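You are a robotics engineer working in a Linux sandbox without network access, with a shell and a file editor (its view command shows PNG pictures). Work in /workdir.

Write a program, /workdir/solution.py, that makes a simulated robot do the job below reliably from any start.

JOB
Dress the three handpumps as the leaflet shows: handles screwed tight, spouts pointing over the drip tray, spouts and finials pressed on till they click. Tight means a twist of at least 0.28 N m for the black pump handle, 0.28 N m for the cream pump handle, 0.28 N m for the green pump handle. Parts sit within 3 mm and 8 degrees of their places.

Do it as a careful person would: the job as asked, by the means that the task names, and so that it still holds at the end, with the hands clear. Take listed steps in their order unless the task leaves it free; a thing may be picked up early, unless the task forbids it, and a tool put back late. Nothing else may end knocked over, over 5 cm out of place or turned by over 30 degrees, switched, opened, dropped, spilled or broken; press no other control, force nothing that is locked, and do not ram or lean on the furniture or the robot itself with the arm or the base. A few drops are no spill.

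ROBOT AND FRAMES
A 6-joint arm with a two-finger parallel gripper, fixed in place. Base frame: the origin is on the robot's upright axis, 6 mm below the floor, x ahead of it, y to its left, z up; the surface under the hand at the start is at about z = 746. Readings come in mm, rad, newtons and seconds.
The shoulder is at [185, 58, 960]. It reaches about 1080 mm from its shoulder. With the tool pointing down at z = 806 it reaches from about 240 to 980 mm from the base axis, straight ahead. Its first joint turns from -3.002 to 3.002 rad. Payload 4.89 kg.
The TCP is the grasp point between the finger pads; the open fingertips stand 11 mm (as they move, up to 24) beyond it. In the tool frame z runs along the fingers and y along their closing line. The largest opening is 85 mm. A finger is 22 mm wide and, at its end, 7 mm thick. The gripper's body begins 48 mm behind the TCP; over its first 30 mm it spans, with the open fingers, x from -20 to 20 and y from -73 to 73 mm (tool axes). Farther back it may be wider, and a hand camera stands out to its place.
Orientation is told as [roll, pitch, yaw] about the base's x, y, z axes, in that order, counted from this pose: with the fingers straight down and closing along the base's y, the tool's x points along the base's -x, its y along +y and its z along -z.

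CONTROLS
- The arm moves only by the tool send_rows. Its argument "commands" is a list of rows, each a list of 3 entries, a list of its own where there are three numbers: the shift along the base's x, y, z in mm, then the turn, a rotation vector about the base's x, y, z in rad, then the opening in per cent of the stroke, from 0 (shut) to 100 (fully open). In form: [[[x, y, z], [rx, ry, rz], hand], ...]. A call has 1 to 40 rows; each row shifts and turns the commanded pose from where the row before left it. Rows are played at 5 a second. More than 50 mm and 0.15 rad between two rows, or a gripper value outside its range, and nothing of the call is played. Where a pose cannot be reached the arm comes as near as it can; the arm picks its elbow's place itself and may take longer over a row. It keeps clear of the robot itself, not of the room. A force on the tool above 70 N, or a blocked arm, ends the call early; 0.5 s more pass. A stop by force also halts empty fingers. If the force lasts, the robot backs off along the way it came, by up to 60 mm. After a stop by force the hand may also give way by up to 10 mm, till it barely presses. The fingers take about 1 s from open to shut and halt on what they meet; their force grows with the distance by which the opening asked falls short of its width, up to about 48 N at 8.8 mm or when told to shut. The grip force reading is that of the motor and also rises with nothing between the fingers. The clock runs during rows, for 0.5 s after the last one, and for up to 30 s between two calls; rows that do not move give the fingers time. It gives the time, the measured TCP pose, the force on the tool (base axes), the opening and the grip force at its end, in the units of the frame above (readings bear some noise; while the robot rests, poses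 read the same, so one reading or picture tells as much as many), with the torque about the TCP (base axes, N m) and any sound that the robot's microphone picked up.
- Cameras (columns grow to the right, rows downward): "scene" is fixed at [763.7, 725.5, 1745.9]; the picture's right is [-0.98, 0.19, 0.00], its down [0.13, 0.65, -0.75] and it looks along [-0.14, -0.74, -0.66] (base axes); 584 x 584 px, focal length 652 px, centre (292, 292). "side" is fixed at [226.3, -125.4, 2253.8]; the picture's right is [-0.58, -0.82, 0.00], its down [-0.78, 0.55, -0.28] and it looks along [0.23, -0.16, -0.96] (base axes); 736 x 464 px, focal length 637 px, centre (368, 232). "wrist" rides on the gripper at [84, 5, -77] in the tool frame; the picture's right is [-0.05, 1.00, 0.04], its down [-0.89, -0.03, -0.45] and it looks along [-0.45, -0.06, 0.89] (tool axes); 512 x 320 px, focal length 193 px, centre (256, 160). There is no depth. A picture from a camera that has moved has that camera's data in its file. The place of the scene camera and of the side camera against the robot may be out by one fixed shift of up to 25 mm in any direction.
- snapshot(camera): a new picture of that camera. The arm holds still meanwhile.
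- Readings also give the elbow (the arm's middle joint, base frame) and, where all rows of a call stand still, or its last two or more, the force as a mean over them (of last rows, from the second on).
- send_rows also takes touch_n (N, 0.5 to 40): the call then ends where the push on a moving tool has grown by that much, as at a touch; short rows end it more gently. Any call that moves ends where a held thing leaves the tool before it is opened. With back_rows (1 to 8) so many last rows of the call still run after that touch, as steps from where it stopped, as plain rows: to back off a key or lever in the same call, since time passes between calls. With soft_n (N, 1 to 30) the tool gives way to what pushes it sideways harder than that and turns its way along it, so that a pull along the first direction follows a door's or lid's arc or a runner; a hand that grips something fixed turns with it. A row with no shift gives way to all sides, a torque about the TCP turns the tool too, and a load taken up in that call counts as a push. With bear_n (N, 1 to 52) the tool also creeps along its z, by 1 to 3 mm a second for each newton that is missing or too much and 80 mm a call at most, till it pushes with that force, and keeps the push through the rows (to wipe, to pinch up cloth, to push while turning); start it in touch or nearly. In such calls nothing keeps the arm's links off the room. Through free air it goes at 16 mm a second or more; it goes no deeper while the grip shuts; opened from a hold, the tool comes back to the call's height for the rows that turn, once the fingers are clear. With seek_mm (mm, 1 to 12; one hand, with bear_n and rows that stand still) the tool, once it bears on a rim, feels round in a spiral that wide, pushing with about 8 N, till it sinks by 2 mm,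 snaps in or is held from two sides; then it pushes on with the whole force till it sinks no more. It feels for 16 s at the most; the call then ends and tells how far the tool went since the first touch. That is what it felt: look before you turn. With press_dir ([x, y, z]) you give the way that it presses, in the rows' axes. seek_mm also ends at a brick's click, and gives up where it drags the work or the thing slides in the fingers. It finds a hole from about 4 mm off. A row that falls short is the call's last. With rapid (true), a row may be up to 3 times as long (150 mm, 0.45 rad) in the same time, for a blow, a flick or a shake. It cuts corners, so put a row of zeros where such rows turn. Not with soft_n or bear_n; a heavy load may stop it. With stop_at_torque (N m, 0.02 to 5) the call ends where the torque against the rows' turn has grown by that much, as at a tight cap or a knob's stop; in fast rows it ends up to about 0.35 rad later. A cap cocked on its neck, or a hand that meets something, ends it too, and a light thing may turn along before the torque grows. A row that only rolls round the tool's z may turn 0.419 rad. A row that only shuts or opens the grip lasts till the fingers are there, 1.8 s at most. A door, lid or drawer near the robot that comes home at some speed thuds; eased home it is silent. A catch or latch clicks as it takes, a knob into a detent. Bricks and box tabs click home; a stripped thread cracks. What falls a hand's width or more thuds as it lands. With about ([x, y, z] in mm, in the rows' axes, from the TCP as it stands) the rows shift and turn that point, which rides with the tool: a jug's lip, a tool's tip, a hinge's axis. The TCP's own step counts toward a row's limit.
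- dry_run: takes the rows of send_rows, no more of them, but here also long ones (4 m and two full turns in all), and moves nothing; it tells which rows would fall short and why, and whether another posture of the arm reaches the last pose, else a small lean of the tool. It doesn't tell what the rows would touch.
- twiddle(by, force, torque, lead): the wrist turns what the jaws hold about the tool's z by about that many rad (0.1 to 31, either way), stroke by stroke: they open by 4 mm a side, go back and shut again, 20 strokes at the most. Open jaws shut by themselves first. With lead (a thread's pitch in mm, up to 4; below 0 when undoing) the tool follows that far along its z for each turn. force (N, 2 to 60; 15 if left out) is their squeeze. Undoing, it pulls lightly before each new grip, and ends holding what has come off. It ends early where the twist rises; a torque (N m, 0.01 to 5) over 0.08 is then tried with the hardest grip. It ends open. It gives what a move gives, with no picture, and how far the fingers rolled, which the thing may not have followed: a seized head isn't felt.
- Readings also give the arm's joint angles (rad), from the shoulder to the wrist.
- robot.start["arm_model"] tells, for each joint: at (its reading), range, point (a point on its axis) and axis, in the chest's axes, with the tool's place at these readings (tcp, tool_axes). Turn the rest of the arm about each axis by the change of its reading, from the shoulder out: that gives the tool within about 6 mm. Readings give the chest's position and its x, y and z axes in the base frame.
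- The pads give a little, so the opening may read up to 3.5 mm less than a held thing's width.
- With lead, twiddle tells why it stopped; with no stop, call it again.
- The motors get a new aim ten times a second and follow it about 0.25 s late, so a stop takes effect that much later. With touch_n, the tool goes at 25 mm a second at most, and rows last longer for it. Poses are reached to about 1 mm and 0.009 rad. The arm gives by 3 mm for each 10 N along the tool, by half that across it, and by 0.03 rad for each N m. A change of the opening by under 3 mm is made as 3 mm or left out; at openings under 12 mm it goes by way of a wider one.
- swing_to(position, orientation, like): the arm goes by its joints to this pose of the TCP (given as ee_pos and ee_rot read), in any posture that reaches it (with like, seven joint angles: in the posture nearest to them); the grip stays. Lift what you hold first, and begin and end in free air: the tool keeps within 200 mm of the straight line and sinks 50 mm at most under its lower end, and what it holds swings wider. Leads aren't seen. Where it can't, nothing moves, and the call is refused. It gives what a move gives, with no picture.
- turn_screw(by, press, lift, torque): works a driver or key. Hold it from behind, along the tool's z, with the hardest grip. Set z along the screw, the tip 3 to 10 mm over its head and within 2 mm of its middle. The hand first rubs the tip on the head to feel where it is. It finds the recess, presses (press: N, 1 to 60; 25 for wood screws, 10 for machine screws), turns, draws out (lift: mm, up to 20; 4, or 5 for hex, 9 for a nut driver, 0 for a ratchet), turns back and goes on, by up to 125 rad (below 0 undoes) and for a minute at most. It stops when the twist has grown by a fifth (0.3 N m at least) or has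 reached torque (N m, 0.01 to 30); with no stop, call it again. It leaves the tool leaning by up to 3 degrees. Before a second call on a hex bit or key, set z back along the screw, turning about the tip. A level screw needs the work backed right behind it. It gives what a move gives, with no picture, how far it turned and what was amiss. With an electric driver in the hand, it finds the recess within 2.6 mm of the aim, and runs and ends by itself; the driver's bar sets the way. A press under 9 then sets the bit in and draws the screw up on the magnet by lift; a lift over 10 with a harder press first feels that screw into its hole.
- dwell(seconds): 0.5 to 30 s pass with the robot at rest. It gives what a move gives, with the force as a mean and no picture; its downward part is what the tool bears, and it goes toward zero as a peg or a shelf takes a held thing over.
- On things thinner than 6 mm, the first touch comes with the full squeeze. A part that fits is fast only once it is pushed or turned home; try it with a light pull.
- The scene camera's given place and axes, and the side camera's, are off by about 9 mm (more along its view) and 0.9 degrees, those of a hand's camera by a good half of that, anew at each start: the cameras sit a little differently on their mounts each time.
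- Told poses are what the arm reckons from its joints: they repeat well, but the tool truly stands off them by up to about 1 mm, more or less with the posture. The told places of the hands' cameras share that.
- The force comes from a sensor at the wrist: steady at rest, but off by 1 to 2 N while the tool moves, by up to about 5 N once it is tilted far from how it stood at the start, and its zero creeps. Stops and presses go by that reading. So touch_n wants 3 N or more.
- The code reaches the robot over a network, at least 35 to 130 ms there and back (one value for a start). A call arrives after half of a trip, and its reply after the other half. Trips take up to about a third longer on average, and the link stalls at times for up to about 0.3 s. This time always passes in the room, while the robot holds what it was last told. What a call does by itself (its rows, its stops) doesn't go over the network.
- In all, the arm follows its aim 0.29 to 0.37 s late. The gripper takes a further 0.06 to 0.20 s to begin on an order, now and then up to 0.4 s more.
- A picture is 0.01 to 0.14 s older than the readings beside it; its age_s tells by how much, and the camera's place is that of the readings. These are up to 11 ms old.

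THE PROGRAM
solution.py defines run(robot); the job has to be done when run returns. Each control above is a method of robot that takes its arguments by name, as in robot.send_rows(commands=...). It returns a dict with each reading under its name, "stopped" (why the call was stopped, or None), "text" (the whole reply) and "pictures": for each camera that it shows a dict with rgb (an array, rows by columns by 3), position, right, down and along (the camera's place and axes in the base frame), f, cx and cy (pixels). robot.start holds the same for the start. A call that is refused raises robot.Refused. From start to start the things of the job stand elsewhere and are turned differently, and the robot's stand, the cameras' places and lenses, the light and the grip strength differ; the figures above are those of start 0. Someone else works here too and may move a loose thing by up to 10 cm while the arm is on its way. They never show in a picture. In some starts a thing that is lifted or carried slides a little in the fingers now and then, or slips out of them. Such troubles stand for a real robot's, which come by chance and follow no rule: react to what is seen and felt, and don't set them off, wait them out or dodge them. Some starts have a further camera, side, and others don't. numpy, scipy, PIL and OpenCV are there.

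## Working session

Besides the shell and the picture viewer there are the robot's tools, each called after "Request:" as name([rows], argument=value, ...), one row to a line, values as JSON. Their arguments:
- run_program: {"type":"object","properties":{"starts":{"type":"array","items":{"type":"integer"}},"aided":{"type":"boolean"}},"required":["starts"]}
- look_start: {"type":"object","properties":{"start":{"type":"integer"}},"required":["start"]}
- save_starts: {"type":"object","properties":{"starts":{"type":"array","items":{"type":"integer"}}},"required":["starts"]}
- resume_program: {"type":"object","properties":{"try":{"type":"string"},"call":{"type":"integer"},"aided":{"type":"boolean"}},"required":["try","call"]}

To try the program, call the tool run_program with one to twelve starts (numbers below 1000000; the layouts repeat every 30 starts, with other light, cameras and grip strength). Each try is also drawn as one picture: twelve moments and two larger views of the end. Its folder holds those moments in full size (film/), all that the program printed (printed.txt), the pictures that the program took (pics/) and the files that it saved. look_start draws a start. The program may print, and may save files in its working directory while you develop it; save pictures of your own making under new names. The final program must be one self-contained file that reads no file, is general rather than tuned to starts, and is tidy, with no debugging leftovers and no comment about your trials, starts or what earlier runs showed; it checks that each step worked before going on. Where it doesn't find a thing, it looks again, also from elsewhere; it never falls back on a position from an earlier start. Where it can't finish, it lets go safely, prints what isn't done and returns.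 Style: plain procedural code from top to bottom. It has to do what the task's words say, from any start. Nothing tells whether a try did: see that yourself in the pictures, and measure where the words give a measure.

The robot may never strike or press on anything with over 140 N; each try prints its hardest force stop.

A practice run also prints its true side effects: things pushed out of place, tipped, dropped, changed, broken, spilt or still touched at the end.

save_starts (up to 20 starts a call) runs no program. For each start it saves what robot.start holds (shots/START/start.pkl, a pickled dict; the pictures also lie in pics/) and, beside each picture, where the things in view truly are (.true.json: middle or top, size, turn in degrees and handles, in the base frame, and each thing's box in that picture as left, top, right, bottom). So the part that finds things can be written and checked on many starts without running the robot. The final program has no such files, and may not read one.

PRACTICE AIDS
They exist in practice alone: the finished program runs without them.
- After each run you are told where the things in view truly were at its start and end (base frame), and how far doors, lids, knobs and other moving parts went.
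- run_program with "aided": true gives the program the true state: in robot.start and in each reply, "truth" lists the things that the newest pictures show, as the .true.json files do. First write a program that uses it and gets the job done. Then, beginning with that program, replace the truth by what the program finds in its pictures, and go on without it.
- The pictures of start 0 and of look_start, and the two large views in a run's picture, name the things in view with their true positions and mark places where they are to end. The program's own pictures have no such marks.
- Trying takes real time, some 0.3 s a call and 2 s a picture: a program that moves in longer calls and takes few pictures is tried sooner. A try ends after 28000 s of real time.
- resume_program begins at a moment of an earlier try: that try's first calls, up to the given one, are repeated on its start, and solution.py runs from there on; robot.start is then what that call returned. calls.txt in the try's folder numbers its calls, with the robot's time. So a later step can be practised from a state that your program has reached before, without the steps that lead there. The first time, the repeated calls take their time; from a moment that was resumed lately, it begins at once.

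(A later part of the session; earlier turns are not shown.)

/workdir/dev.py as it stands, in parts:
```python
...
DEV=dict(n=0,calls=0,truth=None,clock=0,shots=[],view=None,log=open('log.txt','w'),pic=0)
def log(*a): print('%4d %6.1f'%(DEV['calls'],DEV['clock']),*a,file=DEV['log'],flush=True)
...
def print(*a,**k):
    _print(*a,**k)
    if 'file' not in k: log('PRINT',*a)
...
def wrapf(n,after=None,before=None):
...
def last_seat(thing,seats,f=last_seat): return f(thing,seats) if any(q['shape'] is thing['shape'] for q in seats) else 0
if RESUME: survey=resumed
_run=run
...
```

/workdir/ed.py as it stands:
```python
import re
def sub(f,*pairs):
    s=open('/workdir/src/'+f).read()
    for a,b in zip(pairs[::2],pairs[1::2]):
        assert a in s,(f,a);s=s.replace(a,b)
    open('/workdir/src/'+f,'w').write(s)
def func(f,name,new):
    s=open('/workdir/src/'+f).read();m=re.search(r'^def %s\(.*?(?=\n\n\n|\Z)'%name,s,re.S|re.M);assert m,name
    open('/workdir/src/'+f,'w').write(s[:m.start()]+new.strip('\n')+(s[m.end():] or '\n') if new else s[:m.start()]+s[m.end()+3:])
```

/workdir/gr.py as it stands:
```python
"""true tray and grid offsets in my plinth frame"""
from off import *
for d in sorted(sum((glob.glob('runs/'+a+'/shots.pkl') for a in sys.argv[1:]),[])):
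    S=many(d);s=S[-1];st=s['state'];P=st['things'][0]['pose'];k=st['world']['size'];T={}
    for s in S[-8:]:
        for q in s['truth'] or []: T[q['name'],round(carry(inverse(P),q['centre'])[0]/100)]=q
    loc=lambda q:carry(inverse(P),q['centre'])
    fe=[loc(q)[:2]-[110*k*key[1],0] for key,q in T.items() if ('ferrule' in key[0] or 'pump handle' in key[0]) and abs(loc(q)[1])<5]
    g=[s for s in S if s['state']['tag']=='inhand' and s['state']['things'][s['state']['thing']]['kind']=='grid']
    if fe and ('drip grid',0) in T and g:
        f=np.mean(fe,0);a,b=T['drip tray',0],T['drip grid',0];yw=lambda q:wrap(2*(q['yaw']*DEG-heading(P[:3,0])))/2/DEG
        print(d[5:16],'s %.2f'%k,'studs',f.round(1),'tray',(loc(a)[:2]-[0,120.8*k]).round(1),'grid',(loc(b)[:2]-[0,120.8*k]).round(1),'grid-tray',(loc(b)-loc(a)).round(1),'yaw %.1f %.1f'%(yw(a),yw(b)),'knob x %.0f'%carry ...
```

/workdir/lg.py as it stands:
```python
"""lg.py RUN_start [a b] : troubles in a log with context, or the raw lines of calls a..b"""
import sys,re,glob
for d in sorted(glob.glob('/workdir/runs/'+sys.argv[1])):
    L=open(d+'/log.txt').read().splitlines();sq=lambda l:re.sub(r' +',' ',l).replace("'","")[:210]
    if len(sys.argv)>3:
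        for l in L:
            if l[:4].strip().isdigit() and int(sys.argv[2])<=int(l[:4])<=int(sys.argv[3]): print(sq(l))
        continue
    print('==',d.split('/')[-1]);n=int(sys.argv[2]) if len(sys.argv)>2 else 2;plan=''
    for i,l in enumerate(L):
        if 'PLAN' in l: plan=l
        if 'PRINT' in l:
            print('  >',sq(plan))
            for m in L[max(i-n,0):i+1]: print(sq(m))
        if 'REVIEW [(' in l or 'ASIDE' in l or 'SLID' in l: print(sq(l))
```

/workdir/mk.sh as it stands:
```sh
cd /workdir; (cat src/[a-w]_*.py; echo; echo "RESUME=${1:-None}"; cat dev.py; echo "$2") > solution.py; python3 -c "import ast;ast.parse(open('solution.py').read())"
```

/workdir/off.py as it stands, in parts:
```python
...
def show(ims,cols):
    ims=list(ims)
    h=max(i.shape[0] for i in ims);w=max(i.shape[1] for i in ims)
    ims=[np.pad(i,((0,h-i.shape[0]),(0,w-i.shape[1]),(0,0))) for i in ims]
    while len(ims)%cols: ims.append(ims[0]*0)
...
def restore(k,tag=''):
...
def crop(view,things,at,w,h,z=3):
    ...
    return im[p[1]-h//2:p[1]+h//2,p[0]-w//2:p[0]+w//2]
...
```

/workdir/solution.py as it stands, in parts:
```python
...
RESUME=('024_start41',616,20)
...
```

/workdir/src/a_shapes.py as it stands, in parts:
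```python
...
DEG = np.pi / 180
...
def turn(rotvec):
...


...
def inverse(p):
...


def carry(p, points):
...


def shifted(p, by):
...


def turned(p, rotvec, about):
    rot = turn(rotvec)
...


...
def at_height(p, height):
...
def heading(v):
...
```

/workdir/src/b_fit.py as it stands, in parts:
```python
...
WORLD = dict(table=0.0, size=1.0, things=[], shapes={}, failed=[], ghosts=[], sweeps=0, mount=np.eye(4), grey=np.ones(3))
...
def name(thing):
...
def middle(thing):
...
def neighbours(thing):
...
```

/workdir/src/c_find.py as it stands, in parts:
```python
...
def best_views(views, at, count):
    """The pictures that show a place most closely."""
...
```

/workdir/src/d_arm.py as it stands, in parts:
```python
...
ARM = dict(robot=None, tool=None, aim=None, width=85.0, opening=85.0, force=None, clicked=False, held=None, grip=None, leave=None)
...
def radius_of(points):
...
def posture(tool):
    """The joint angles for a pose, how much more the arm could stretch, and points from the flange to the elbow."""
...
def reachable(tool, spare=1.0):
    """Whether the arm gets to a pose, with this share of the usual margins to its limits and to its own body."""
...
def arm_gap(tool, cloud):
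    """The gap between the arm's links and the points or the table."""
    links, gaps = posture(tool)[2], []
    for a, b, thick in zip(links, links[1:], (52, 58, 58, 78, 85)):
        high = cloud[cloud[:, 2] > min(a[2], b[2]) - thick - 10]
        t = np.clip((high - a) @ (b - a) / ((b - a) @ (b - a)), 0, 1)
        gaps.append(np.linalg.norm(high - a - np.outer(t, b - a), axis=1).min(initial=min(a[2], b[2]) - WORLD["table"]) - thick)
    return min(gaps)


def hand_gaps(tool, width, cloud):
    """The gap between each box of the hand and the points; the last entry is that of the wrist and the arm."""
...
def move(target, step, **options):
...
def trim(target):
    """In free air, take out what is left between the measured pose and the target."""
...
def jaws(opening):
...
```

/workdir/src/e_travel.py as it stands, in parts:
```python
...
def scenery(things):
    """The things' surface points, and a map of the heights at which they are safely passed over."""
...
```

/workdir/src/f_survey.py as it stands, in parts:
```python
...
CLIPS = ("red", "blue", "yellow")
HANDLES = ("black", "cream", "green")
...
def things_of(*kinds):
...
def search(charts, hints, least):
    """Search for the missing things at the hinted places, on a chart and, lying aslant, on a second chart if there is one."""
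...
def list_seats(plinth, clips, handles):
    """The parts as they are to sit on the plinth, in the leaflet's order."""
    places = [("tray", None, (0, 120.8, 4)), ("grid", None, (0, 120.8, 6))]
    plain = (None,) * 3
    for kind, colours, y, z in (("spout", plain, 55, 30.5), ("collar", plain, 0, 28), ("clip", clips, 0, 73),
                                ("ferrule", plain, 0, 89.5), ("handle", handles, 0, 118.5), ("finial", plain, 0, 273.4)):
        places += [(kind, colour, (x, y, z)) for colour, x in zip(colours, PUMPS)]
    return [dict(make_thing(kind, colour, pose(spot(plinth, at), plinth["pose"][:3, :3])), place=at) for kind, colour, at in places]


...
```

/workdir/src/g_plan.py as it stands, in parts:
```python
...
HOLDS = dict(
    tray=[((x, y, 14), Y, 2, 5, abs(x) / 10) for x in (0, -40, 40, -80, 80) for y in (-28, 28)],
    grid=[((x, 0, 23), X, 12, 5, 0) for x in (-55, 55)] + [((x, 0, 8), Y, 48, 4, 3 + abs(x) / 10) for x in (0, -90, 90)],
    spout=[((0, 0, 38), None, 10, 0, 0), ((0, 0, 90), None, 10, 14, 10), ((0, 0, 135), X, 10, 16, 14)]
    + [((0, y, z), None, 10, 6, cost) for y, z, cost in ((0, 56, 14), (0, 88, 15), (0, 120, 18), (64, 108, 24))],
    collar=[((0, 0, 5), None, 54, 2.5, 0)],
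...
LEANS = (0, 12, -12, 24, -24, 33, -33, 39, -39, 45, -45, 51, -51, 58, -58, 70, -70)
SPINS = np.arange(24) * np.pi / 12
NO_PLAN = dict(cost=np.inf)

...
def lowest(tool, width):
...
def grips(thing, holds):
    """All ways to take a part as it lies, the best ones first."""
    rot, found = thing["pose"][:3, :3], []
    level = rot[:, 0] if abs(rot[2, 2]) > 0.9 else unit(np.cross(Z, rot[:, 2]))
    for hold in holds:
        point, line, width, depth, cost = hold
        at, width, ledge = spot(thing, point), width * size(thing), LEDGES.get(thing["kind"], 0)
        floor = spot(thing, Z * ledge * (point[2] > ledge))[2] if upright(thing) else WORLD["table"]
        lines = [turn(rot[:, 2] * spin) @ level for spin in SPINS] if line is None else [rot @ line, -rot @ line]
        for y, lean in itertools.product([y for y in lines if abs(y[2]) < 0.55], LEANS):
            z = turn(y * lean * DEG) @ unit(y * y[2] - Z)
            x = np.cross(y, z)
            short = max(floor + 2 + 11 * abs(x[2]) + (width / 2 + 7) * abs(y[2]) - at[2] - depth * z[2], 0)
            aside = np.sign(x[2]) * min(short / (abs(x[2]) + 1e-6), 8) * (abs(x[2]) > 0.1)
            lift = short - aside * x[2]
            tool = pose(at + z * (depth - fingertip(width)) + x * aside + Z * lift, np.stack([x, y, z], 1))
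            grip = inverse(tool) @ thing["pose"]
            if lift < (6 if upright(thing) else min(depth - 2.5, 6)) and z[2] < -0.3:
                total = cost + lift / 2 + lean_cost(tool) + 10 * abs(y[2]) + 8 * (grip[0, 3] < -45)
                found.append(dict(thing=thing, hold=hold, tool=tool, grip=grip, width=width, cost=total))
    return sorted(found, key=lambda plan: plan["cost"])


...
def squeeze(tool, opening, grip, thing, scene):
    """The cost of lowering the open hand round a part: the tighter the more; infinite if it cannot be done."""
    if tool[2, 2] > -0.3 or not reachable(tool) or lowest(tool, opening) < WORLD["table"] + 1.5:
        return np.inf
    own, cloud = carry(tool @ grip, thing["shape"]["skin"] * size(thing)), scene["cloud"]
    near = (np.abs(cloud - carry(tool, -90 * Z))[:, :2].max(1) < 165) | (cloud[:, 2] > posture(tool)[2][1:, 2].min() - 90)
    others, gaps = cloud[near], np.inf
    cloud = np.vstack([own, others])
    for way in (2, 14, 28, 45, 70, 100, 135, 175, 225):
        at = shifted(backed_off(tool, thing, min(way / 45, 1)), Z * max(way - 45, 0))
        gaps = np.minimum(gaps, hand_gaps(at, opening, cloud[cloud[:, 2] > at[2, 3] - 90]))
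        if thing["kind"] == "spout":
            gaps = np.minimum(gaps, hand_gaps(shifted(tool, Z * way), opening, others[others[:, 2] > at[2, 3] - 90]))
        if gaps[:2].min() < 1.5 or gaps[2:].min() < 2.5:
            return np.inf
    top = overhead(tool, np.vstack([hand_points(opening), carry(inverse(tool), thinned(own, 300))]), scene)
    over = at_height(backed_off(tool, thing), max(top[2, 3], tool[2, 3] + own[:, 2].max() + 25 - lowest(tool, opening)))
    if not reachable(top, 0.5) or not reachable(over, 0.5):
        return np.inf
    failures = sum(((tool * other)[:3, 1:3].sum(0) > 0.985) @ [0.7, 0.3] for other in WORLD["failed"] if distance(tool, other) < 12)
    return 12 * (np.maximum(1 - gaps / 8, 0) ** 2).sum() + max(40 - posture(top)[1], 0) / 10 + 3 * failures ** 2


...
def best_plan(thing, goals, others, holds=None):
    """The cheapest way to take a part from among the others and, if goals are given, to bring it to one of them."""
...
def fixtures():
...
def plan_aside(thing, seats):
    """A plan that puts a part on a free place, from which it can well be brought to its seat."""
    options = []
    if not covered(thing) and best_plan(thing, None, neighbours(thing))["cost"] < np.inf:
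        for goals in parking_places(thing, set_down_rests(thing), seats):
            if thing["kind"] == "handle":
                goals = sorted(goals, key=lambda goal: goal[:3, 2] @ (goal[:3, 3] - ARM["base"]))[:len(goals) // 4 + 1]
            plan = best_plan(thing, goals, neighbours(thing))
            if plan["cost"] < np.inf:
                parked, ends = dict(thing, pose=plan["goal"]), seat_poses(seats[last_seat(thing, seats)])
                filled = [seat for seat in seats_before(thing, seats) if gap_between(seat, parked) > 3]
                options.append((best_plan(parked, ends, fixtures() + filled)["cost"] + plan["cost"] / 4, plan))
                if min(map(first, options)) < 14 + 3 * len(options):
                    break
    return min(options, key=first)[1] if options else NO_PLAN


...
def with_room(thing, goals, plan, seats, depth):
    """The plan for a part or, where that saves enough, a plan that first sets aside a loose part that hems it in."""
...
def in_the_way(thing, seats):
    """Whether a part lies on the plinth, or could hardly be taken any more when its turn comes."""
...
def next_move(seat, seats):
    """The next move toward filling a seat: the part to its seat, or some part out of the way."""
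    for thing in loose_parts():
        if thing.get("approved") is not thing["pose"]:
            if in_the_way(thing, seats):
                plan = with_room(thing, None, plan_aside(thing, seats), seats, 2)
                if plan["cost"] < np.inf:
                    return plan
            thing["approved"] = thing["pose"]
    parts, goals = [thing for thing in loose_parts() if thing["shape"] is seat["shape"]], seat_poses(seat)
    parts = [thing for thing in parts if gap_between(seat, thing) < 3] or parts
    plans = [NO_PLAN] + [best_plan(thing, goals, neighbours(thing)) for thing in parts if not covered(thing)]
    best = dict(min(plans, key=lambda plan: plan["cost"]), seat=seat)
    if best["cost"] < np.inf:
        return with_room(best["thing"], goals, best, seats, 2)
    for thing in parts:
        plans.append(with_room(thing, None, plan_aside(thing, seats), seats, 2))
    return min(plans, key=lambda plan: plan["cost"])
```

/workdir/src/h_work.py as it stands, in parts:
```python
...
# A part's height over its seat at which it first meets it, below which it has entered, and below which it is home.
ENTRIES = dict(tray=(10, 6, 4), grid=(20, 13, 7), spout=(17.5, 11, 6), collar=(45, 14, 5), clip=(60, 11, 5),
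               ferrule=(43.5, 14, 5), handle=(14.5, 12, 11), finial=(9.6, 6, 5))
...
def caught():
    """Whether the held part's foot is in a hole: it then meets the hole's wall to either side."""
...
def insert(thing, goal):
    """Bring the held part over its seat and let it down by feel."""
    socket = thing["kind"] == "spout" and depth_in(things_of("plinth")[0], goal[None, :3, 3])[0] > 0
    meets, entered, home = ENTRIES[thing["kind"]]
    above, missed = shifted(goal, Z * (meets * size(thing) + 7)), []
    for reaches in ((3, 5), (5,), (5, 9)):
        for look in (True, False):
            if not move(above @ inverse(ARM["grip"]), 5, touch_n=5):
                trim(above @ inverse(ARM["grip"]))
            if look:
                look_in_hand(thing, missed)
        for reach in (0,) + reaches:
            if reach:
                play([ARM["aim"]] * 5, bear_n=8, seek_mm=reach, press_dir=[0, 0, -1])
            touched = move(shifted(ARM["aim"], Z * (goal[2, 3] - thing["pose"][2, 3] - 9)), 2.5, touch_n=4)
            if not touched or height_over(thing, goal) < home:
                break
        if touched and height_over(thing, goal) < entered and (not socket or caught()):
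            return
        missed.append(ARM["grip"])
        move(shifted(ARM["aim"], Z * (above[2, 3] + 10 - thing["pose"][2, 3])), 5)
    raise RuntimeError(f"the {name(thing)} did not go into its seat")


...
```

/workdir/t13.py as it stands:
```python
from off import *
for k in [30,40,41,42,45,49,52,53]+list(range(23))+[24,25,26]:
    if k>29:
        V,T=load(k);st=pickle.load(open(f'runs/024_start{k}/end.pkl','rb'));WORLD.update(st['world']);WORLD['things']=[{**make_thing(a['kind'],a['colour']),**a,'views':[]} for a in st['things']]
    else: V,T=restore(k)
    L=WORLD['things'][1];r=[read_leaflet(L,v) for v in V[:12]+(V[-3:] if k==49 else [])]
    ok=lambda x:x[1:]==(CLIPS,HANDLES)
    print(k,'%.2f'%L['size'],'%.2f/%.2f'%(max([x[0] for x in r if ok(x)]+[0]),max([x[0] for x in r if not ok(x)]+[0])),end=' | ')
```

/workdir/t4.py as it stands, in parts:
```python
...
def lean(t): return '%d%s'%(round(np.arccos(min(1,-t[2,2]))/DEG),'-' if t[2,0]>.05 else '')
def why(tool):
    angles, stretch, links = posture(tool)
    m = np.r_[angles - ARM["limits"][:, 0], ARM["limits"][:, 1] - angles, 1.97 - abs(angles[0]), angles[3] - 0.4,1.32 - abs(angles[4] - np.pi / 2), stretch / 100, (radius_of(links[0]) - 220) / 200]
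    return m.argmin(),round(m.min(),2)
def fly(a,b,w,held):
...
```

```bash
cd /workdir && for k in 53 42 45; do n=$(grep "INSERTED grid" runs/024_start$k/log.txt | awk '{print $1}'); python3 lg.py 024_start$k $((n-4)) $((n+3)) | cut -c1-150 | sed 's/array//;s/moved(tool).*edge//'| grep -v "FILL\|PLAN"; done
```

```text
 72 196.5 inhand grid  0.75 paint 0.70 TRUE-est(tool) [-0.3 -1. 0.2] tilt 0/0 yaw 0
 73 197.9 . (2, ([ 0.5, 0.2, -0.2])) {touch_n: 5} p [721.5, -167.4, 816.1] F [0.0, 0.3, -0.4] T [-0.01, 0.01, 0.0] w 12.7 
 74 200.5 . (15, ([ 0., 0., -35.])) {touch_n: 4} p [722.5, -167.0, 799.4] F [0.3, -0.6, -0.5] T [0.12, 0.05, 0.02] w 12.7 stopped in row 10: the 
 75 206.0 . (5, ([0., 0., 0.])) {bear_n: 8, seek_mm: 3, press_dir: [0, 0, -1]} p [723.5, -169.4, 793.4] F [-0.5, 0.0, 1.7] T [0.01, 0.02, -0.02] 
 76 207.2 . (7, ([ 0., 0., -13.])) {touch_n: 4} p [723.6, -169.5, 793.4] F [0.6, -0.1, 0.4] T [0.11, 0.04, -0.03] w 12.7 stopped in row 3: the fo
 76 207.2 INSERTED grid [ 1.6 -2.9 4. ] [-0.9 -0.3 -0.1]
 77 208.9 . (2, ([0., 0., 0.])) p [723.6, -169.5, 793.4] F [0.1, -0.3, -0.1] T [0.04, 0.02, 0.0] w 27.2 
 78 210.8 . (6, ([ 0., 0., 45.])) p [724.2, -169.8, 838.6] F [0.5, 0.0, -0.7] T [-0.01, 0.07, -0.01] w 27.2 
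 79 210.8 stayed grid  0.68 paint 0.76 TRUE-est(tool) [ 2.1 2.2 -2.8] tilt 0/0 yaw 0
 131 360.1 inhand grid  0.62 paint 0.94 TRUE-est(tool) [-0.2 0.2 0.3] tilt 0/0 yaw 180
 132 361.4 . (2, ([-0. , -0.3, -0.5])) {touch_n: 5} p [614.6, -447.2, 822.3] F [-0.4, 0.4, -0.4] T [-0.13, 0.0, 0.01] w 14.0 
 133 363.0 . (16, ([ 0. , 0. , -36.6])) {touch_n: 4} p [614.2, -447.4, 816.3] F [-0.3, 0.4, -1.5] T [-0.12, 0.02, -0.01] w 14.0 stopped in row 5:
 134 381.3 . (5, ([0., 0., 0.])) {bear_n: 8, seek_mm: 3, press_dir: [0, 0, -1]} p [612.9, -449.0, 798.8] F [-0.7, 0.4, 6.5] T [0.17, 0.15, 0.2] w
 135 382.3 . (7, ([ 0. , 0. , -13.2])) {touch_n: 4} p [613.2, -449.3, 798.8] F [0.2, 0.1, 0.6] T [-0.08, 0.06, 0.04] w 14.0 stopped in row 2: the
 135 382.3 INSERTED grid [-0.8 -2.2 4.2] [-0.1 -0.5 -0.4]
 136 383.8 . (2, ([0., 0., 0.])) p [613.3, -449.3, 798.9] F [-0.1, 0.1, 0.0] T [0.0, -0.01, -0.01] w 28.5 
 137 385.7 . (6, ([ 0., 0., 45.])) p [612.9, -449.0, 843.9] F [-0.1, 0.1, 0.3] T [-0.01, -0.03, -0.02] w 28.5 
 138 385.7 stayed grid  0.42 paint 0.92 TRUE-est(tool) [-0.7 -2.5 -4.6] tilt 0/0 yaw 180
 94 233.0 inhand grid  0.63 paint 0.93 TRUE-est(tool) [ 0.6 -0.3 1.7] tilt 0/0 yaw 179
 95 234.2 . (2, ([0., 0., 0.])) {touch_n: 5} p [521.4, -520.0, 818.0] F [0.2, 0.0, -0.8] T [0.08, 0.0, -0.02] w 14.4 
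 96 235.7 . (16, ([ 0. , 0. , -36.8])) {touch_n: 4} p [521.7, -520.1, 812.2] F [0.0, -0.2, 0.1] T [-0.02, 0.02, 0.02] w 14.4 stopped in row 5: th
 97 246.2 . (5, ([0., 0., 0.])) {bear_n: 8, seek_mm: 3, press_dir: [0, 0, -1]} p [523.9, -522.8, 793.9] F [-0.4, 0.1, 1.6] T [0.15, -0.08, 0.05] 
 98 247.3 . (7, ([ 0. , 0. , -12.5])) {touch_n: 4} p [523.9, -522.8, 793.9] F [-0.3, 0.1, 0.6] T [-0.06, -0.05, -0.01] w 14.4 stopped in row 3: t
 98 247.3 INSERTED grid [ 3.7 -3.1 3.5] [ 0.2 -0.5 1.3]
 99 248.8 . (2, ([0., 0., 0.])) p [523.9, -522.8, 793.9] F [-0.2, 0.4, 0.5] T [-0.04, -0.02, 0.0] w 28.9 
 100 250.7 . (6, ([ 0., 0., 45.])) p [523.5, -522.5, 838.8] F [-0.1, 0.1, 0.3] T [0.0, 0.0, -0.01] w 28.9 
 101 250.7 stayed grid  0.43 paint 0.95 TRUE-est(tool) [-2.4 -0.2 -3.1] tilt 0/0 yaw 180
```

```bash
cd /workdir && for k in 024_start30 024_start40 024_start41 024_start52 020_start9 020_start25; do n=$(grep "INSERTED grid" runs/$k/log.txt | awk '{print $1}'); python3 lg.py $k $((n-3)) $n | cut -c1-150 | sed 's/array//;s/moved(tool).*edge//'| grep  "touch_n: 4\|seek\|INS"; done; python3 - <<'E'
import re,glob,collections
C=collections.defaultdict(list)
for f in sorted(glob.glob('/workdir/runs/024*/log.txt')):
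    L=open(f).read().splitlines();z=None;rec=[]
    for l in L:
        m=re.search(r'p \[(.*?)\]',l)
        if m:
            z0,z=z,float(m[1].split(',')[2])
            if "'touch_n': 4" in l and re.search(r'\[ *-?0\. *, *-?0\. *, *-',l) or 'seek' in l: rec.append(('s' if 'seek' in l else '')+'%.0f'%(z0-z))
        if 'inhand' in l: rec=[]
        if 'INSERTED' in l: C[l.split('[')[0].split()[-1]].append('+'.join(r for r in rec if r not in('0','-0')))
for k,v in C.items(): print(k,' '.join(v))
E
```

```text
 97 237.4 . (15, ([ 0. , 0. , -34.8])) {touch_n: 4} p [590.4, -487.4, 795.8] F [0.0, -0.4, 1.2] T [0.0, 0.04, 0.0] w 13.2 stopped in row 11: the 
 97 237.4 INSERTED grid [ 0.1 -0.3 4.1] [ 0.2 0.1 -0.1]
 73 190.5 . (16, ([ 0. , 0. , -35.4])) {touch_n: 4} p [649.9, -408.5, 817.9] F [-0.1, -0.2, 1.2] T [-0.05, 0.16, -0.02] w 13.2 stopped in row 5: 
 74 195.4 . (5, ([0., 0., 0.])) {bear_n: 8, seek_mm: 3, press_dir: [0, 0, -1]} p [651.1, -407.8, 800.8] F [0.0, 0.2, 0.6] T [-0.02, 0.01, 0.0] w 
 75 196.5 . (7, ([ 0. , 0. , -12.6])) {touch_n: 4} p [651.2, -407.9, 800.8] F [0.0, -0.4, 0.2] T [0.03, 0.0, -0.01] w 13.2 stopped in row 3: the 
 75 196.5 INSERTED grid [1.3 0.7 3.6] [-0.3 -0.1 0. ]
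 73 185.7 . (16, ([ 0. , 0. , -36.5])) {touch_n: 4} p [582.1, -607.3, 806.8] F [-0.4, 0.7, -2.5] T [-0.19, 0.03, 0.0] w 14.4 stopped in row 6: th
 74 204.7 . (5, ([0., 0., 0.])) {bear_n: 8, seek_mm: 3, press_dir: [0, 0, -1]} p [582.0, -609.5, 783.8] F [1.2, 1.7, 7.1] T [0.06, 0.25, -0.3] w 
 75 205.8 . (4, ([ 0. , 0. , -7.2])) {touch_n: 4} p [581.7, -609.7, 783.8] F [-0.8, 1.0, 1.0] T [-0.03, -0.13, 0.04] w 14.4 stopped in row 3: the
 75 205.8 INSERTED grid [ 0.2 -2.2 -1.8] [-0.2 -0.3 0.2]
 115 329.0 . (17, ([ 0. , 0. , -37.6])) {touch_n: 4} p [676.5, -559.0, 786.5] F [0.2, 0.3, -2.4] T [-0.25, 0.17, 0.02] w 14.3 stopped in row 13: 
 115 329.0 INSERTED grid [0.3 0. 4.5] [ 0.2 -0.1 -0. ]
 150 346.9 . (16, ([ 0. , 0. , -35.5])) {touch_n: 4} p [693.9, -419.5, 790.9] F [-0.3, -0.5, 0.0] T [0.13, -0.09, 0.06] w 13.6 stopped in row 12:
 150 346.9 INSERTED grid [ 0.6 -0.7 3.9] [ 0.1 -0.3 0. ]
 98 254.0 . (16, ([ 0. , 0. , -35.2])) {touch_n: 4} p [585.7, -601.2, 792.1] F [0.4, -0.1, -1.7] T [-0.04, 0.11, 0.01] w 13.7 stopped in row 13: 
 98 254.0 INSERTED grid [-0.4 -0.1 3.9] [ 0.1 -0. 0.1]Traceback (most recent call last):
  File "<stdin>", line 8, in <module>
IndexError: list index out of range
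```

```bash
cd /workdir && cat > ins.py <<'E'
"""descents (s = seek) and final height per kind"""
import re,glob,collections,sys
C=collections.defaultdict(list)
for f in sorted(glob.glob('/workdir/runs/'+sys.argv[1]+'/log.txt')):
    L=open(f).read().splitlines();z=None;rec=[]
    for l in L:
        m=re.search(r' p \[(.*?)\]',l)
        if m:
            z0,z=z,float(m[1].split(',')[2])
            if "'touch_n': 4" in l and re.search(r'\[ *-?0\. *, *-?0\. *, *-',l) or 'seek' in l: rec.append(('s' if 'seek' in l else '')+'%.0f'%(z0-z))
        if 'inhand' in l: rec=[]
        if 'INSERTED' in l: C[l.split('[')[0].split()[-1]].append(('+'.join(r for r in rec if r not in('0','-0')),float(l.split('[')[1].split(']')[0].split()[2])))
for k,v in C.items():
    h=sorted(b for a,b in v);print(k,len(v),'h',h[0],h[len(h)//2],h[-1],' '.join(a for a,b in v if 's' in a))
E
python3 ins.py '024*'; tail -n +34 v/A.txt | cut -c1-250;  tail -n +17 v/B.txt | cut -c1-250
```

```text
tray 7 h -0.1 2.1 3.4 9+s6 10+s5 11+s5
grid 7 h -1.8 4.0 4.5 6+s17 7+s23 6+s18 6+s18 17+s6
spout 23 h -0.4 1.0 4.3 10+s12 10+s12 11+s13 16+s9 9+s14 10+s15 9+s10
collar 21 h -0.2 2.0 4.3 8+s44 10+s42 30+s23 33+s22
clip 21 h 1.3 1.9 2.6 51+s13 50+s13 58+s5 51+s11 56+s11 53+s14 58+s11 59+s10
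ferrule 20 h 0.9 1.4 1.7 11+s41
handle 18 h 4.8 7.2 9.8 6+s6 6+s9 6+s9 10+s8 4+s10 5+s10 5+s11 4+s9 5+s9
finial 16 h -3.2 1.3 1.9 8+s6 9+s7 11+s4 8+s8 11+s9
4 122s ASIDE(handle) cream handle c2 0/1 z126
6 12 34s dz 4.9 [] []
6 110s ASIDE(tray) green handle c0 0/3 z110
8 12 33s dz -0.6 [] []
8 112s ASIDE(tray) finial c0 0/0 z8 | ASIDE(handle) green handle c2 12/12 z110
10 12 35s dz -6.1 [] []
10 150s ferrule c35 51/51 z21 | cream handle c23 28-/62 z90 | finial c15 58-/58- z8
12 18 36s dz -1.0 [] []
12 201s ASIDE(tray) ferrule c0 0/0 z14 | ASIDE(tray) green handle c31 0/1 z168 | finial c15 45/45 z8
14 18 36s dz 0.3 [] []
9 18 32s dz 0.2 [] []
9 157s ASIDE(tray) finial c10 39-/39- z8 | ASIDE(tray) cream handle c5 0/10 z65 | ASIDE(collar) collar c4 0/0 z5 | FAIL finial
11 12 34s dz 0.4 [('green handle', 0.4)] []
11 169s ASIDE(tray) collar c0 0/0 z5 | ferrule c12 12/12 z21 | ASIDE(handle) green handle c10 28/28 z110 | finial c25 58-/58- z8 | finial c19 58-/58- z8
13 12 31s dz 7.6 [('peg board', 0.44), ('collar', 0.43)] []
```

```bash
cd /workdir && python3 - <<'E'
from ed import *
sub('h_work.py','''and (not socket or caught()):
            return
''','''and (not socket or caught()):
            if thing["kind"] in ("tray", "grid"):
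                trim(at_height(goal @ inverse(ARM["grip"]), ARM["tool"][2, 3] + 0.7))
            return
''','tray=(10, 6, 4), grid=(20, 13, 7)','tray=(7, 4, 2.3), grid=(17, 9, 3)',
'''let it down by feel."""''','''let it down by feel. The tray and the grid have play there, and are centred."""')
sub('f_survey.py','(0, 120.8, 4)','(0, 121.1, 6.0)','(0, 120.8, 6)','(0, 121.1, 9.5)','6.0)','6)')
s=open('dev.py').read()
s=s.replace("if RESUME: survey=resumed","""DROP={}
def dropper(r,b,t):
    if DROP.get(t['kind']) and ARM['held'] is t:
        DROP[t['kind']]-=1;rng=np.random.default_rng(DEV['calls']);h=rng.uniform(0,40);a=rng.uniform(0,30)*(.2 if t['kind'] in('tray','grid','handle') else 1)
        to=turned(shifted(ARM['aim'],h*Z),a*DEG*turn(Z*rng.uniform(0,7))@X,middle(t));cl=scenery(neighbours(t))['cloud']
        if not reachable(to) or hand_gaps(to,ARM['width']+8,cl).min()<5 or lowest(to,85)<WORLD['table']+5: to=shifted(ARM['aim'],h*Z);a=0
        move(to,10);ARM['held']=None;jaws(ARM['width']+8);raise RuntimeError('INJECTED drop of %s %.0f mm %.0f deg'%(name(t),h+30,a))
wrapf('lift',dropper)
if RESUME: survey=resumed""")
open('dev.py','w').write(s)
E
sleep 420; grep -v "^ \|^Trace\|^File" v/A.txt | tail -n +19 | cut -c1-250;  tail -n +21 v/B.txt | cut -c1-250
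```

```text
12 18 36s dz -1.0 [] []
12 201s ASIDE(tray) ferrule c0 0/0 z14 | ASIDE(tray) green handle c31 0/1 z168 | finial c15 45/45 z8
14 18 36s dz 0.3 [] []
14 128s ASIDE(tray) finial c0 0/0 z8 | blue clip c10 33-/33- z52 | cream handle c25 28-/62 z65 | ASIDE(handle) green handle c10 33/33 z65
16 18 35s dz -0.3 [('cream handle', 0.44)] []
16 101s ASIDE(tray) finial c1 12/12 z8
18 18 34s dz 0.9 [] []
18 102s ASIDE(collar) collar c1 0/0 z5
20 18 33s dz -0.2 [] []
20 106s 
22 18 33s dz -0.1 [] []
22 127s ASIDE(tray) ferrule c1 12/12 z14 | ASIDE(tray) finial c9 39/39 z8 | ASIDE(tray) cream handle c8 24-/23- z126
25 18 32s dz 0.1 [('finial', 0.4), ('green handle', 0.36)] [('pillar collar', 3), ('black pump handle', 3), ('cream pump handle', 4)]
25 114s ASIDE(tray) cream handle c1 12-/11- z110 | ASIDE(handle) green handle c14 12/22 z35
13 12 31s dz 7.6 [('peg board', 0.44), ('collar', 0.43)] []
13 111s ASIDE(tray) black handle c0 0/8 z110 | ASIDE(collar) cream handle c0 0/13 z110 | ASIDE(collar) collar c3 12-/12- z5 | ASIDE(clip) red clip c12 33/33 z9 | green handle c19 28-/64 z90
15 12 32s dz -2.3 [('spout rack', 0.44)] []
15 112s ASIDE(tray) black handle c3 12-/1 z126 | ASIDE(handle) green handle c16 15/15 z90
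17 18 33s dz -0.0 [] []
17 84s ASIDE(tray) cream handle c0 0/10 z110
19 18 37s dz -0.7 [('black handle', 0.43), ('cream handle', 0.43)] []
19 164s ASIDE(tray) ferrule c6 0/0 z14 | ASIDE(tray) black handle c9 19/24 z126 | ASIDE(collar) collar c1 12-/12- z5
21 18 35s dz -0.4 [] []
21 107s ASIDE(handle) green handle c3 24/25 z110
24 18 33s dz 0.4 [('spout rack', 0.42), ('peg board', 0.43)] []
24 82s 
26 17 35s dz -0.2 [('spout rack', 0.44), ('peg board', 0.42), ('collar', 0.38)] []
26 109s ASIDE(tray) green handle c6 0/13 z65 | ASIDE(collar) cream handle c0 0/1 z110
27 18 31s dz 0.1 [('green handle', 0.41)] []  File "<stdin>", line 9
    '''let it down by feel."""''','''let it down by feel. The tray and the grid have play there, and are centred."""')
                                  ^
SyntaxError: unterminated triple-quoted string literal (detected at line 21)
```

```bash
cd /workdir && export OMP_NUM_THREADS=1 OPENBLAS_NUM_THREADS=1 && python3 - <<'E'
from ed import *
sub('h_work.py','''and (not socket or caught()):
            return
''','''and (not socket or caught()):
            if thing["kind"] in ("tray", "grid"):
                trim(at_height(goal @ inverse(ARM["grip"]), ARM["tool"][2, 3] + 0.7))
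            return
''','tray=(10, 6, 4), grid=(20, 13, 7)','tray=(7, 4, 2.3), grid=(17, 9, 3)',
'let it down by feel.','let it down by feel. The tray and the grid have play there, and are centred.')
sub('f_survey.py','(0, 120.8, 4)','(0, 121.1, 6)','(0, 120.8, 6)','(0, 121.1, 9.5)')
s=open('dev.py').read()
s=s.replace("if RESUME: survey=resumed","""DROP={}
def dropper(r,b,t):
    if DROP.get(t['kind']) and ARM['held'] is t:
        DROP[t['kind']]-=1;rng=np.random.default_rng(DEV['calls']);h=rng.uniform(0,40);a=rng.uniform(0,30)*(.2 if t['kind'] in('tray','grid','handle') else 1)
        to=turned(shifted(ARM['aim'],h*Z),a*DEG*turn(Z*rng.uniform(0,7))@X,middle(t));cl=scenery(neighbours(t))['cloud']
        if not reachable(to) or hand_gaps(to,ARM['width']+8,cl).min()<5 or lowest(to,85)<WORLD['table']+5: to=shifted(ARM['aim'],h*Z);a=0
        move(to,10);ARM['held']=None;jaws(ARM['width']+8);raise RuntimeError('INJECTED drop of %s %.0f mm %.0f deg'%(name(t),h+30,a))
wrapf('lift',dropper)
if RESUME: survey=resumed""")
open('dev.py','w').write(s)
E
cat > t.py <<'E'
from t4 import *
for k,tag in ((9,'fail'),(40,'')):
    V,T=restore(k,tag);P=WORLD['things'][0];seats=list_seats(P,CLIPS,HANDLES)
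    print(P['pose'][:3,3],heading(P['pose'][:3,1])/DEG)
    for t in things_of('finial' if k==9 else 'ferrule'):
        if t.get('mounted'): continue
        print(name(t),middle(t),'r',radius_of(middle(t)),'plinth',carry(inverse(P['pose']),middle(t)),'leaflet',carry(inverse(WORLD['things'][1]['pose']),middle(t)))
        for n in (0,5,11,17):
            p=best_plan(t,None,WORLD['things'][:4]+seats[:n]);print('   ',n,round(p['cost'],1),p['cost']<np.inf and lean(p['tool']),end='')
        print()
V,T=restore(9);print([middle(t) for t in things_of('finial')])
E
python3 t.py
```

```text
[ 635.9  -300.5   739.88] -39.555583904986605
finial [1040.68 -304.55  754.29] r 1027.0078182157831 plinth [-254.65  314.67   14.41] leaflet [-239.27   36.61   14.41]
    0 inf False    5 inf False    11 inf False    17 inf False
[ 597.99 -293.47  750.08] -41.28332279882787
ferrule [527.05 -97.16 763.55] r 476.8490506741348 plinth [-100.71 -182.84   13.47] leaflet [-145.74 -405.73   13.47]
    0 0.0 0    5 0.0 0    11 0.0 0    17 0.0 0
ferrule [ 811.61 -300.16  763.55] r 809.1408940152577 plinth [-135.91  164.93   13.47] leaflet [-137.99  -56.26   13.47]
    0 1.3 0    5 3.0 12-    11 3.0 12-    17 inf False
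ferrule [ 946.72 -273.92  763.55] r 927.8751826219107 plinth [-244.78  249.15   13.47] leaflet [-235.69   40.68   13.47]
    0 4.7 33    5 6.1 45    11 6.1 45    17 inf False
[array([ 925.78, -168.55,  754.29]), array([1070.13, -189.09,  754.29]), array([1040.68, -304.55,  754.29])]
```

```bash
cd /workdir && export OMP_NUM_THREADS=1 OPENBLAS_NUM_THREADS=1 && cat > t14.py <<'E'
from t4 import *
def table(t,others,n=8):
    cl=scenery(others)['cloud'];out=[]
    for p in grips(t,HOLDS[t['kind']]):
        if reachable(p['tool'],-0.2):
            g=np.min([hand_gaps(shifted(p['tool'],Z*w),p['width']+9,cl) for w in (2,20,45)],0);out.append((round(min(g[:-1].min(),g[-1]),1),round(g[:-1].min(),1),g[:-1].argmin(),round(g[-1],1),lean(p['tool']),round(heading(p['tool'][:3,2])/DEG),p['hold'][0][2],why(p['tool']),round(squeeze(p['tool'],p['width']+9,p['grip'],t,scenery(others)),1) if g.min()>0 else ''))
    for o in sorted(out,key=lambda o:-o[0])[:n]: print(*o)
if __name__=='__main__':
    V,T=restore(9);table(things_of('finial')[2],WORLD['things'][:4])
    V,T=restore(40);seats=list_seats(WORLD['things'][0],CLIPS,HANDLES);table(things_of('ferrule')[2],WORLD['things'][:4]+seats[:11],4)
E
sed -i 's/radius_of(links\[0\])/radius_of(links[1])/;s/return m.argmin(),round(m.min(),2)/return int(m.argmin()),round(float(m.min()),2)/' t4.py; python3 t14.py; grep "PLAN finial" runs/020_start9/log.txt | cut -c1-100; grep "PLAN ferrule" runs/024_start40/log.txt | cut -c1-100
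```

```text
1.3 4.6 3 1.3 33 -45 13 (15, 0.09) inf
1.3 4.6 3 1.3 33- -45 13 (15, 0.09) inf
-0.8 -0.8 3 0.8 39 -30 13 (15, 0.35) 
-3.3 -3.3 3 17.3 33 -30 13 (15, 0.22) 
-4.8 -4.8 3 0.3 39 -30 8 (15, 0.3) 
-5.0 -0.2 3 -5.0 33 -45 8 (15, 0.03) 
-5.0 -0.2 3 -5.0 33- -45 8 (15, 0.03) 
-5.8 -5.8 3 14.6 33 -30 8 (15, 0.15) 
12.0 12.0 0 16.4 45 -90 21 (15, 0.33) 3.9
12.0 12.0 0 16.4 45- -90 21 (15, 0.33) 3.9
11.6 11.6 0 12.6 45 -90 14 (15, 0.32) 3.8
11.6 11.6 0 12.6 45- -90 14 (15, 0.32) 3.8
  36  104.8 PLAN finial ASIDE c7 33/33 hold (0, 0, 8) open 42/40 r 1023 cpu 6
  58  154.8 PLAN finial ASIDE c21 45-/45- hold (0, 0, 8) open 33/40 r 1019 cpu 5
 604 1370.5 PLAN finial seat c1 12/12 hold (0, 0, 8) open 42/40 r 758 cpu 5
 625 1410.3 PLAN finial seat c3 24/24 hold (0, 0, 8) open 42/40 r 798 cpu 4
 647 1452.8 PLAN finial seat c5 33/33 hold (0, 0, 8) open 42/40 r 881 cpu 2
 299  695.2 PLAN ferrule seat c0 0/0 hold (0, 0, 14) open 42/40 r 477 cpu 10
 317  737.1 PLAN ferrule seat c4 0/0 hold (0, 0, 14) open 33/40 r 809 cpu 10
 336  782.9 PLAN ferrule seat c28 58-/58- hold (0, 0, 21) open 42/32 r 923 cpu 14
```

```bash
cd /workdir && export OMP_NUM_THREADS=1 OPENBLAS_NUM_THREADS=1 && python3 - <<'E'
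from ed import *
sub('d_arm.py','(52, 58, 58, 78, 85)','(51, 57, 57, 74, 85)')
sub('g_plan.py','''        lines = [turn(rot[:, 2] * spin) @ level for spin in SPINS] if line is None else [rot @ line, -rot @ line]
        for y, lean in itertools.product([y for y in lines if abs(y[2]) < 0.55], LEANS):''',
'''        lines = around if line is None else [(rot @ line, 0), (-rot @ line, 0)]
        for (y, odd), lean in itertools.product([(y, odd) for y, odd in lines if abs(y[2]) < 0.55], LEANS):''',
'''    for hold in holds:
        point''','''    around = [(turn(rot[:, 2] * k * np.pi / 24) @ level, k % 2) for k in range(48)]
    for hold in holds:
        point''',
'total = cost + lift / 2','total = cost + 8 * odd + lift / 2',
'''                options.append((best_plan(parked, ends, fixtures() + filled)["cost"] + plan["cost"] / 4, plan))''',
'''                plan["later"] = best_plan(parked, ends, fixtures() + filled)["cost"]
                options.append((plan["later"] + plan["cost"] / 4, plan))''',
'''    if best["cost"] < np.inf:
        return with_room(best["thing"], goals, best, seats, 2)
''','''    if best["cost"] < np.inf:
        best = with_room(best["thing"], goals, best, seats, 2)
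        aside = plan_aside(best["thing"], seats) if "seat" in best and best["cost"] > 20 else NO_PLAN
        return aside if aside["cost"] + aside["later"] + 8 < best["cost"] else best
''','NO_PLAN = dict(cost=np.inf)','NO_PLAN = dict(cost=np.inf, later=np.inf)',
'the part to its seat, or some part out of the way.','the part to its seat or to where it can be gripped better, or some part out of the way.')
E
(python3 t4.py 9 14 & python3 t4.py 40 11; wait)
```

```text
9 195s ASIDE(tray) finial c8 39-/39- z8 | ASIDE(tray) cream handle c5 0/10 z65 | ASIDE(collar) collar c2 0/0 z5 | FAIL finial
40 209s ASIDE(ferrule) ferrule c9 39/39 z14 | finial c15 58-/58- z8
14 172s ASIDE(tray) finial c0 0/0 z8 | blue clip c10 33-/33- z52 | ASIDE(handle) cream handle c2 0/0 z126 | ASIDE(handle) green handle c10 24/24 z65
11 186s ASIDE(tray) collar c0 0/0 z5 | ferrule c12 12/12 z21 | ASIDE(handle) green handle c10 28/28 z110 | finial c20 58-/58- z8 | finial c11 45/45 z8
```

```bash
cd /workdir && export OMP_NUM_THREADS=1 OPENBLAS_NUM_THREADS=1 && cat > t.py <<'E'
from t14 import *
V,T=restore(9);t=things_of('finial')[2];table(t,WORLD['things'][:4]);print(WORLD['things'][1]['size'])
seats=list_seats(WORLD['things'][0],CLIPS,HANDLES)
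print(best_plan(t,None,fixtures())['cost'],best_plan(t,None,neighbours(t))['cost'],in_the_way(t,seats))
v=best_views(V,middle(t),2);show([crop(x,WORLD['things'],middle(t),500,360,3) for x in v],2)
E
python3 t.py
```

```text
4.6 4.6 3 5.3 33 -45 13 (15, 0.09) inf
4.6 4.6 3 5.3 33- -45 13 (15, 0.09) inf
-0.1 -0.1 3 13.2 33 -38 13 (15, 0.16) 
-0.1 -0.1 3 13.2 33- -38 13 (5, 0.13) 
-0.8 -0.8 3 4.8 39 -30 13 (15, 0.35) 
-1.0 -0.2 3 -1.0 33 -45 8 (15, 0.03) 
-1.0 -0.2 3 -1.0 33- -45 8 (15, 0.03) 
-3.3 -3.3 3 21.3 33 -30 13 (15, 0.22) 
0.8650000000000001
inf inf False
```

View /workdir/v/a.png

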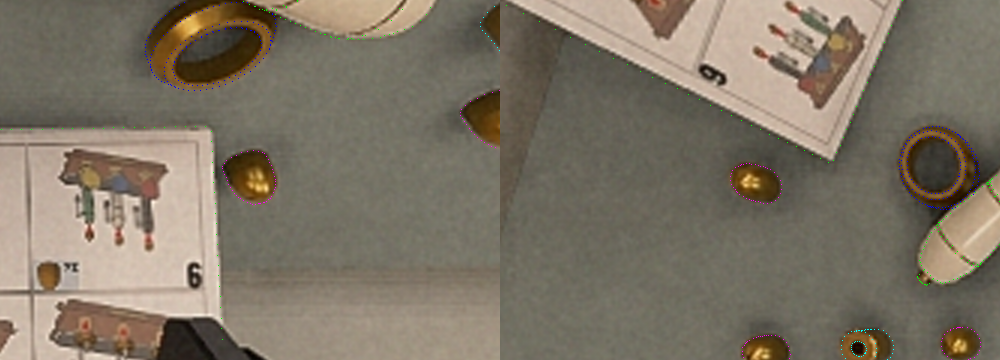

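```bash
cd /workdir && export OMP_NUM_THREADS=1 OPENBLAS_NUM_THREADS=1 && python3 - <<'E'
from ed import *
sub('g_plan.py','or not reachable(tool) or lowest','or not reachable(tool, 0.4) or lowest',
'''    if not reachable(top, 0.5) or not reachable(over, 0.5):
        return np.inf
''','''    if not reachable(top, 0.2) or not reachable(over, 0.2):
        return np.inf
    strain = max(40 - posture(top)[1], 0) / 10 + (0 if reachable(tool) and reachable(top, 0.5) and reachable(over, 0.5) else 15)
''','+ max(40 - posture(top)[1], 0) / 10 + 3 *','+ strain + 3 *')
E
(python3 t4.py 9 & python3 t4.py 42; wait); mkdir -p bak/5 && cp -r src dev.py bak/5/; sh mk.sh None "DROP.update(grid=1,spout=1,collar=2,clip=3,ferrule=1,finial=3,handle=1)"
```

```text
9 184s ASIDE(tray) finial c8 39-/39- z8 | ASIDE(tray) finial c45 33/33 z13 | ASIDE(tray) cream handle c5 0/10 z65 | ASIDE(collar) collar c2 0/0 z5
42 215s ASIDE(tray) green handle c49 32-/33- z168 | finial c13 45-/45- z8
```

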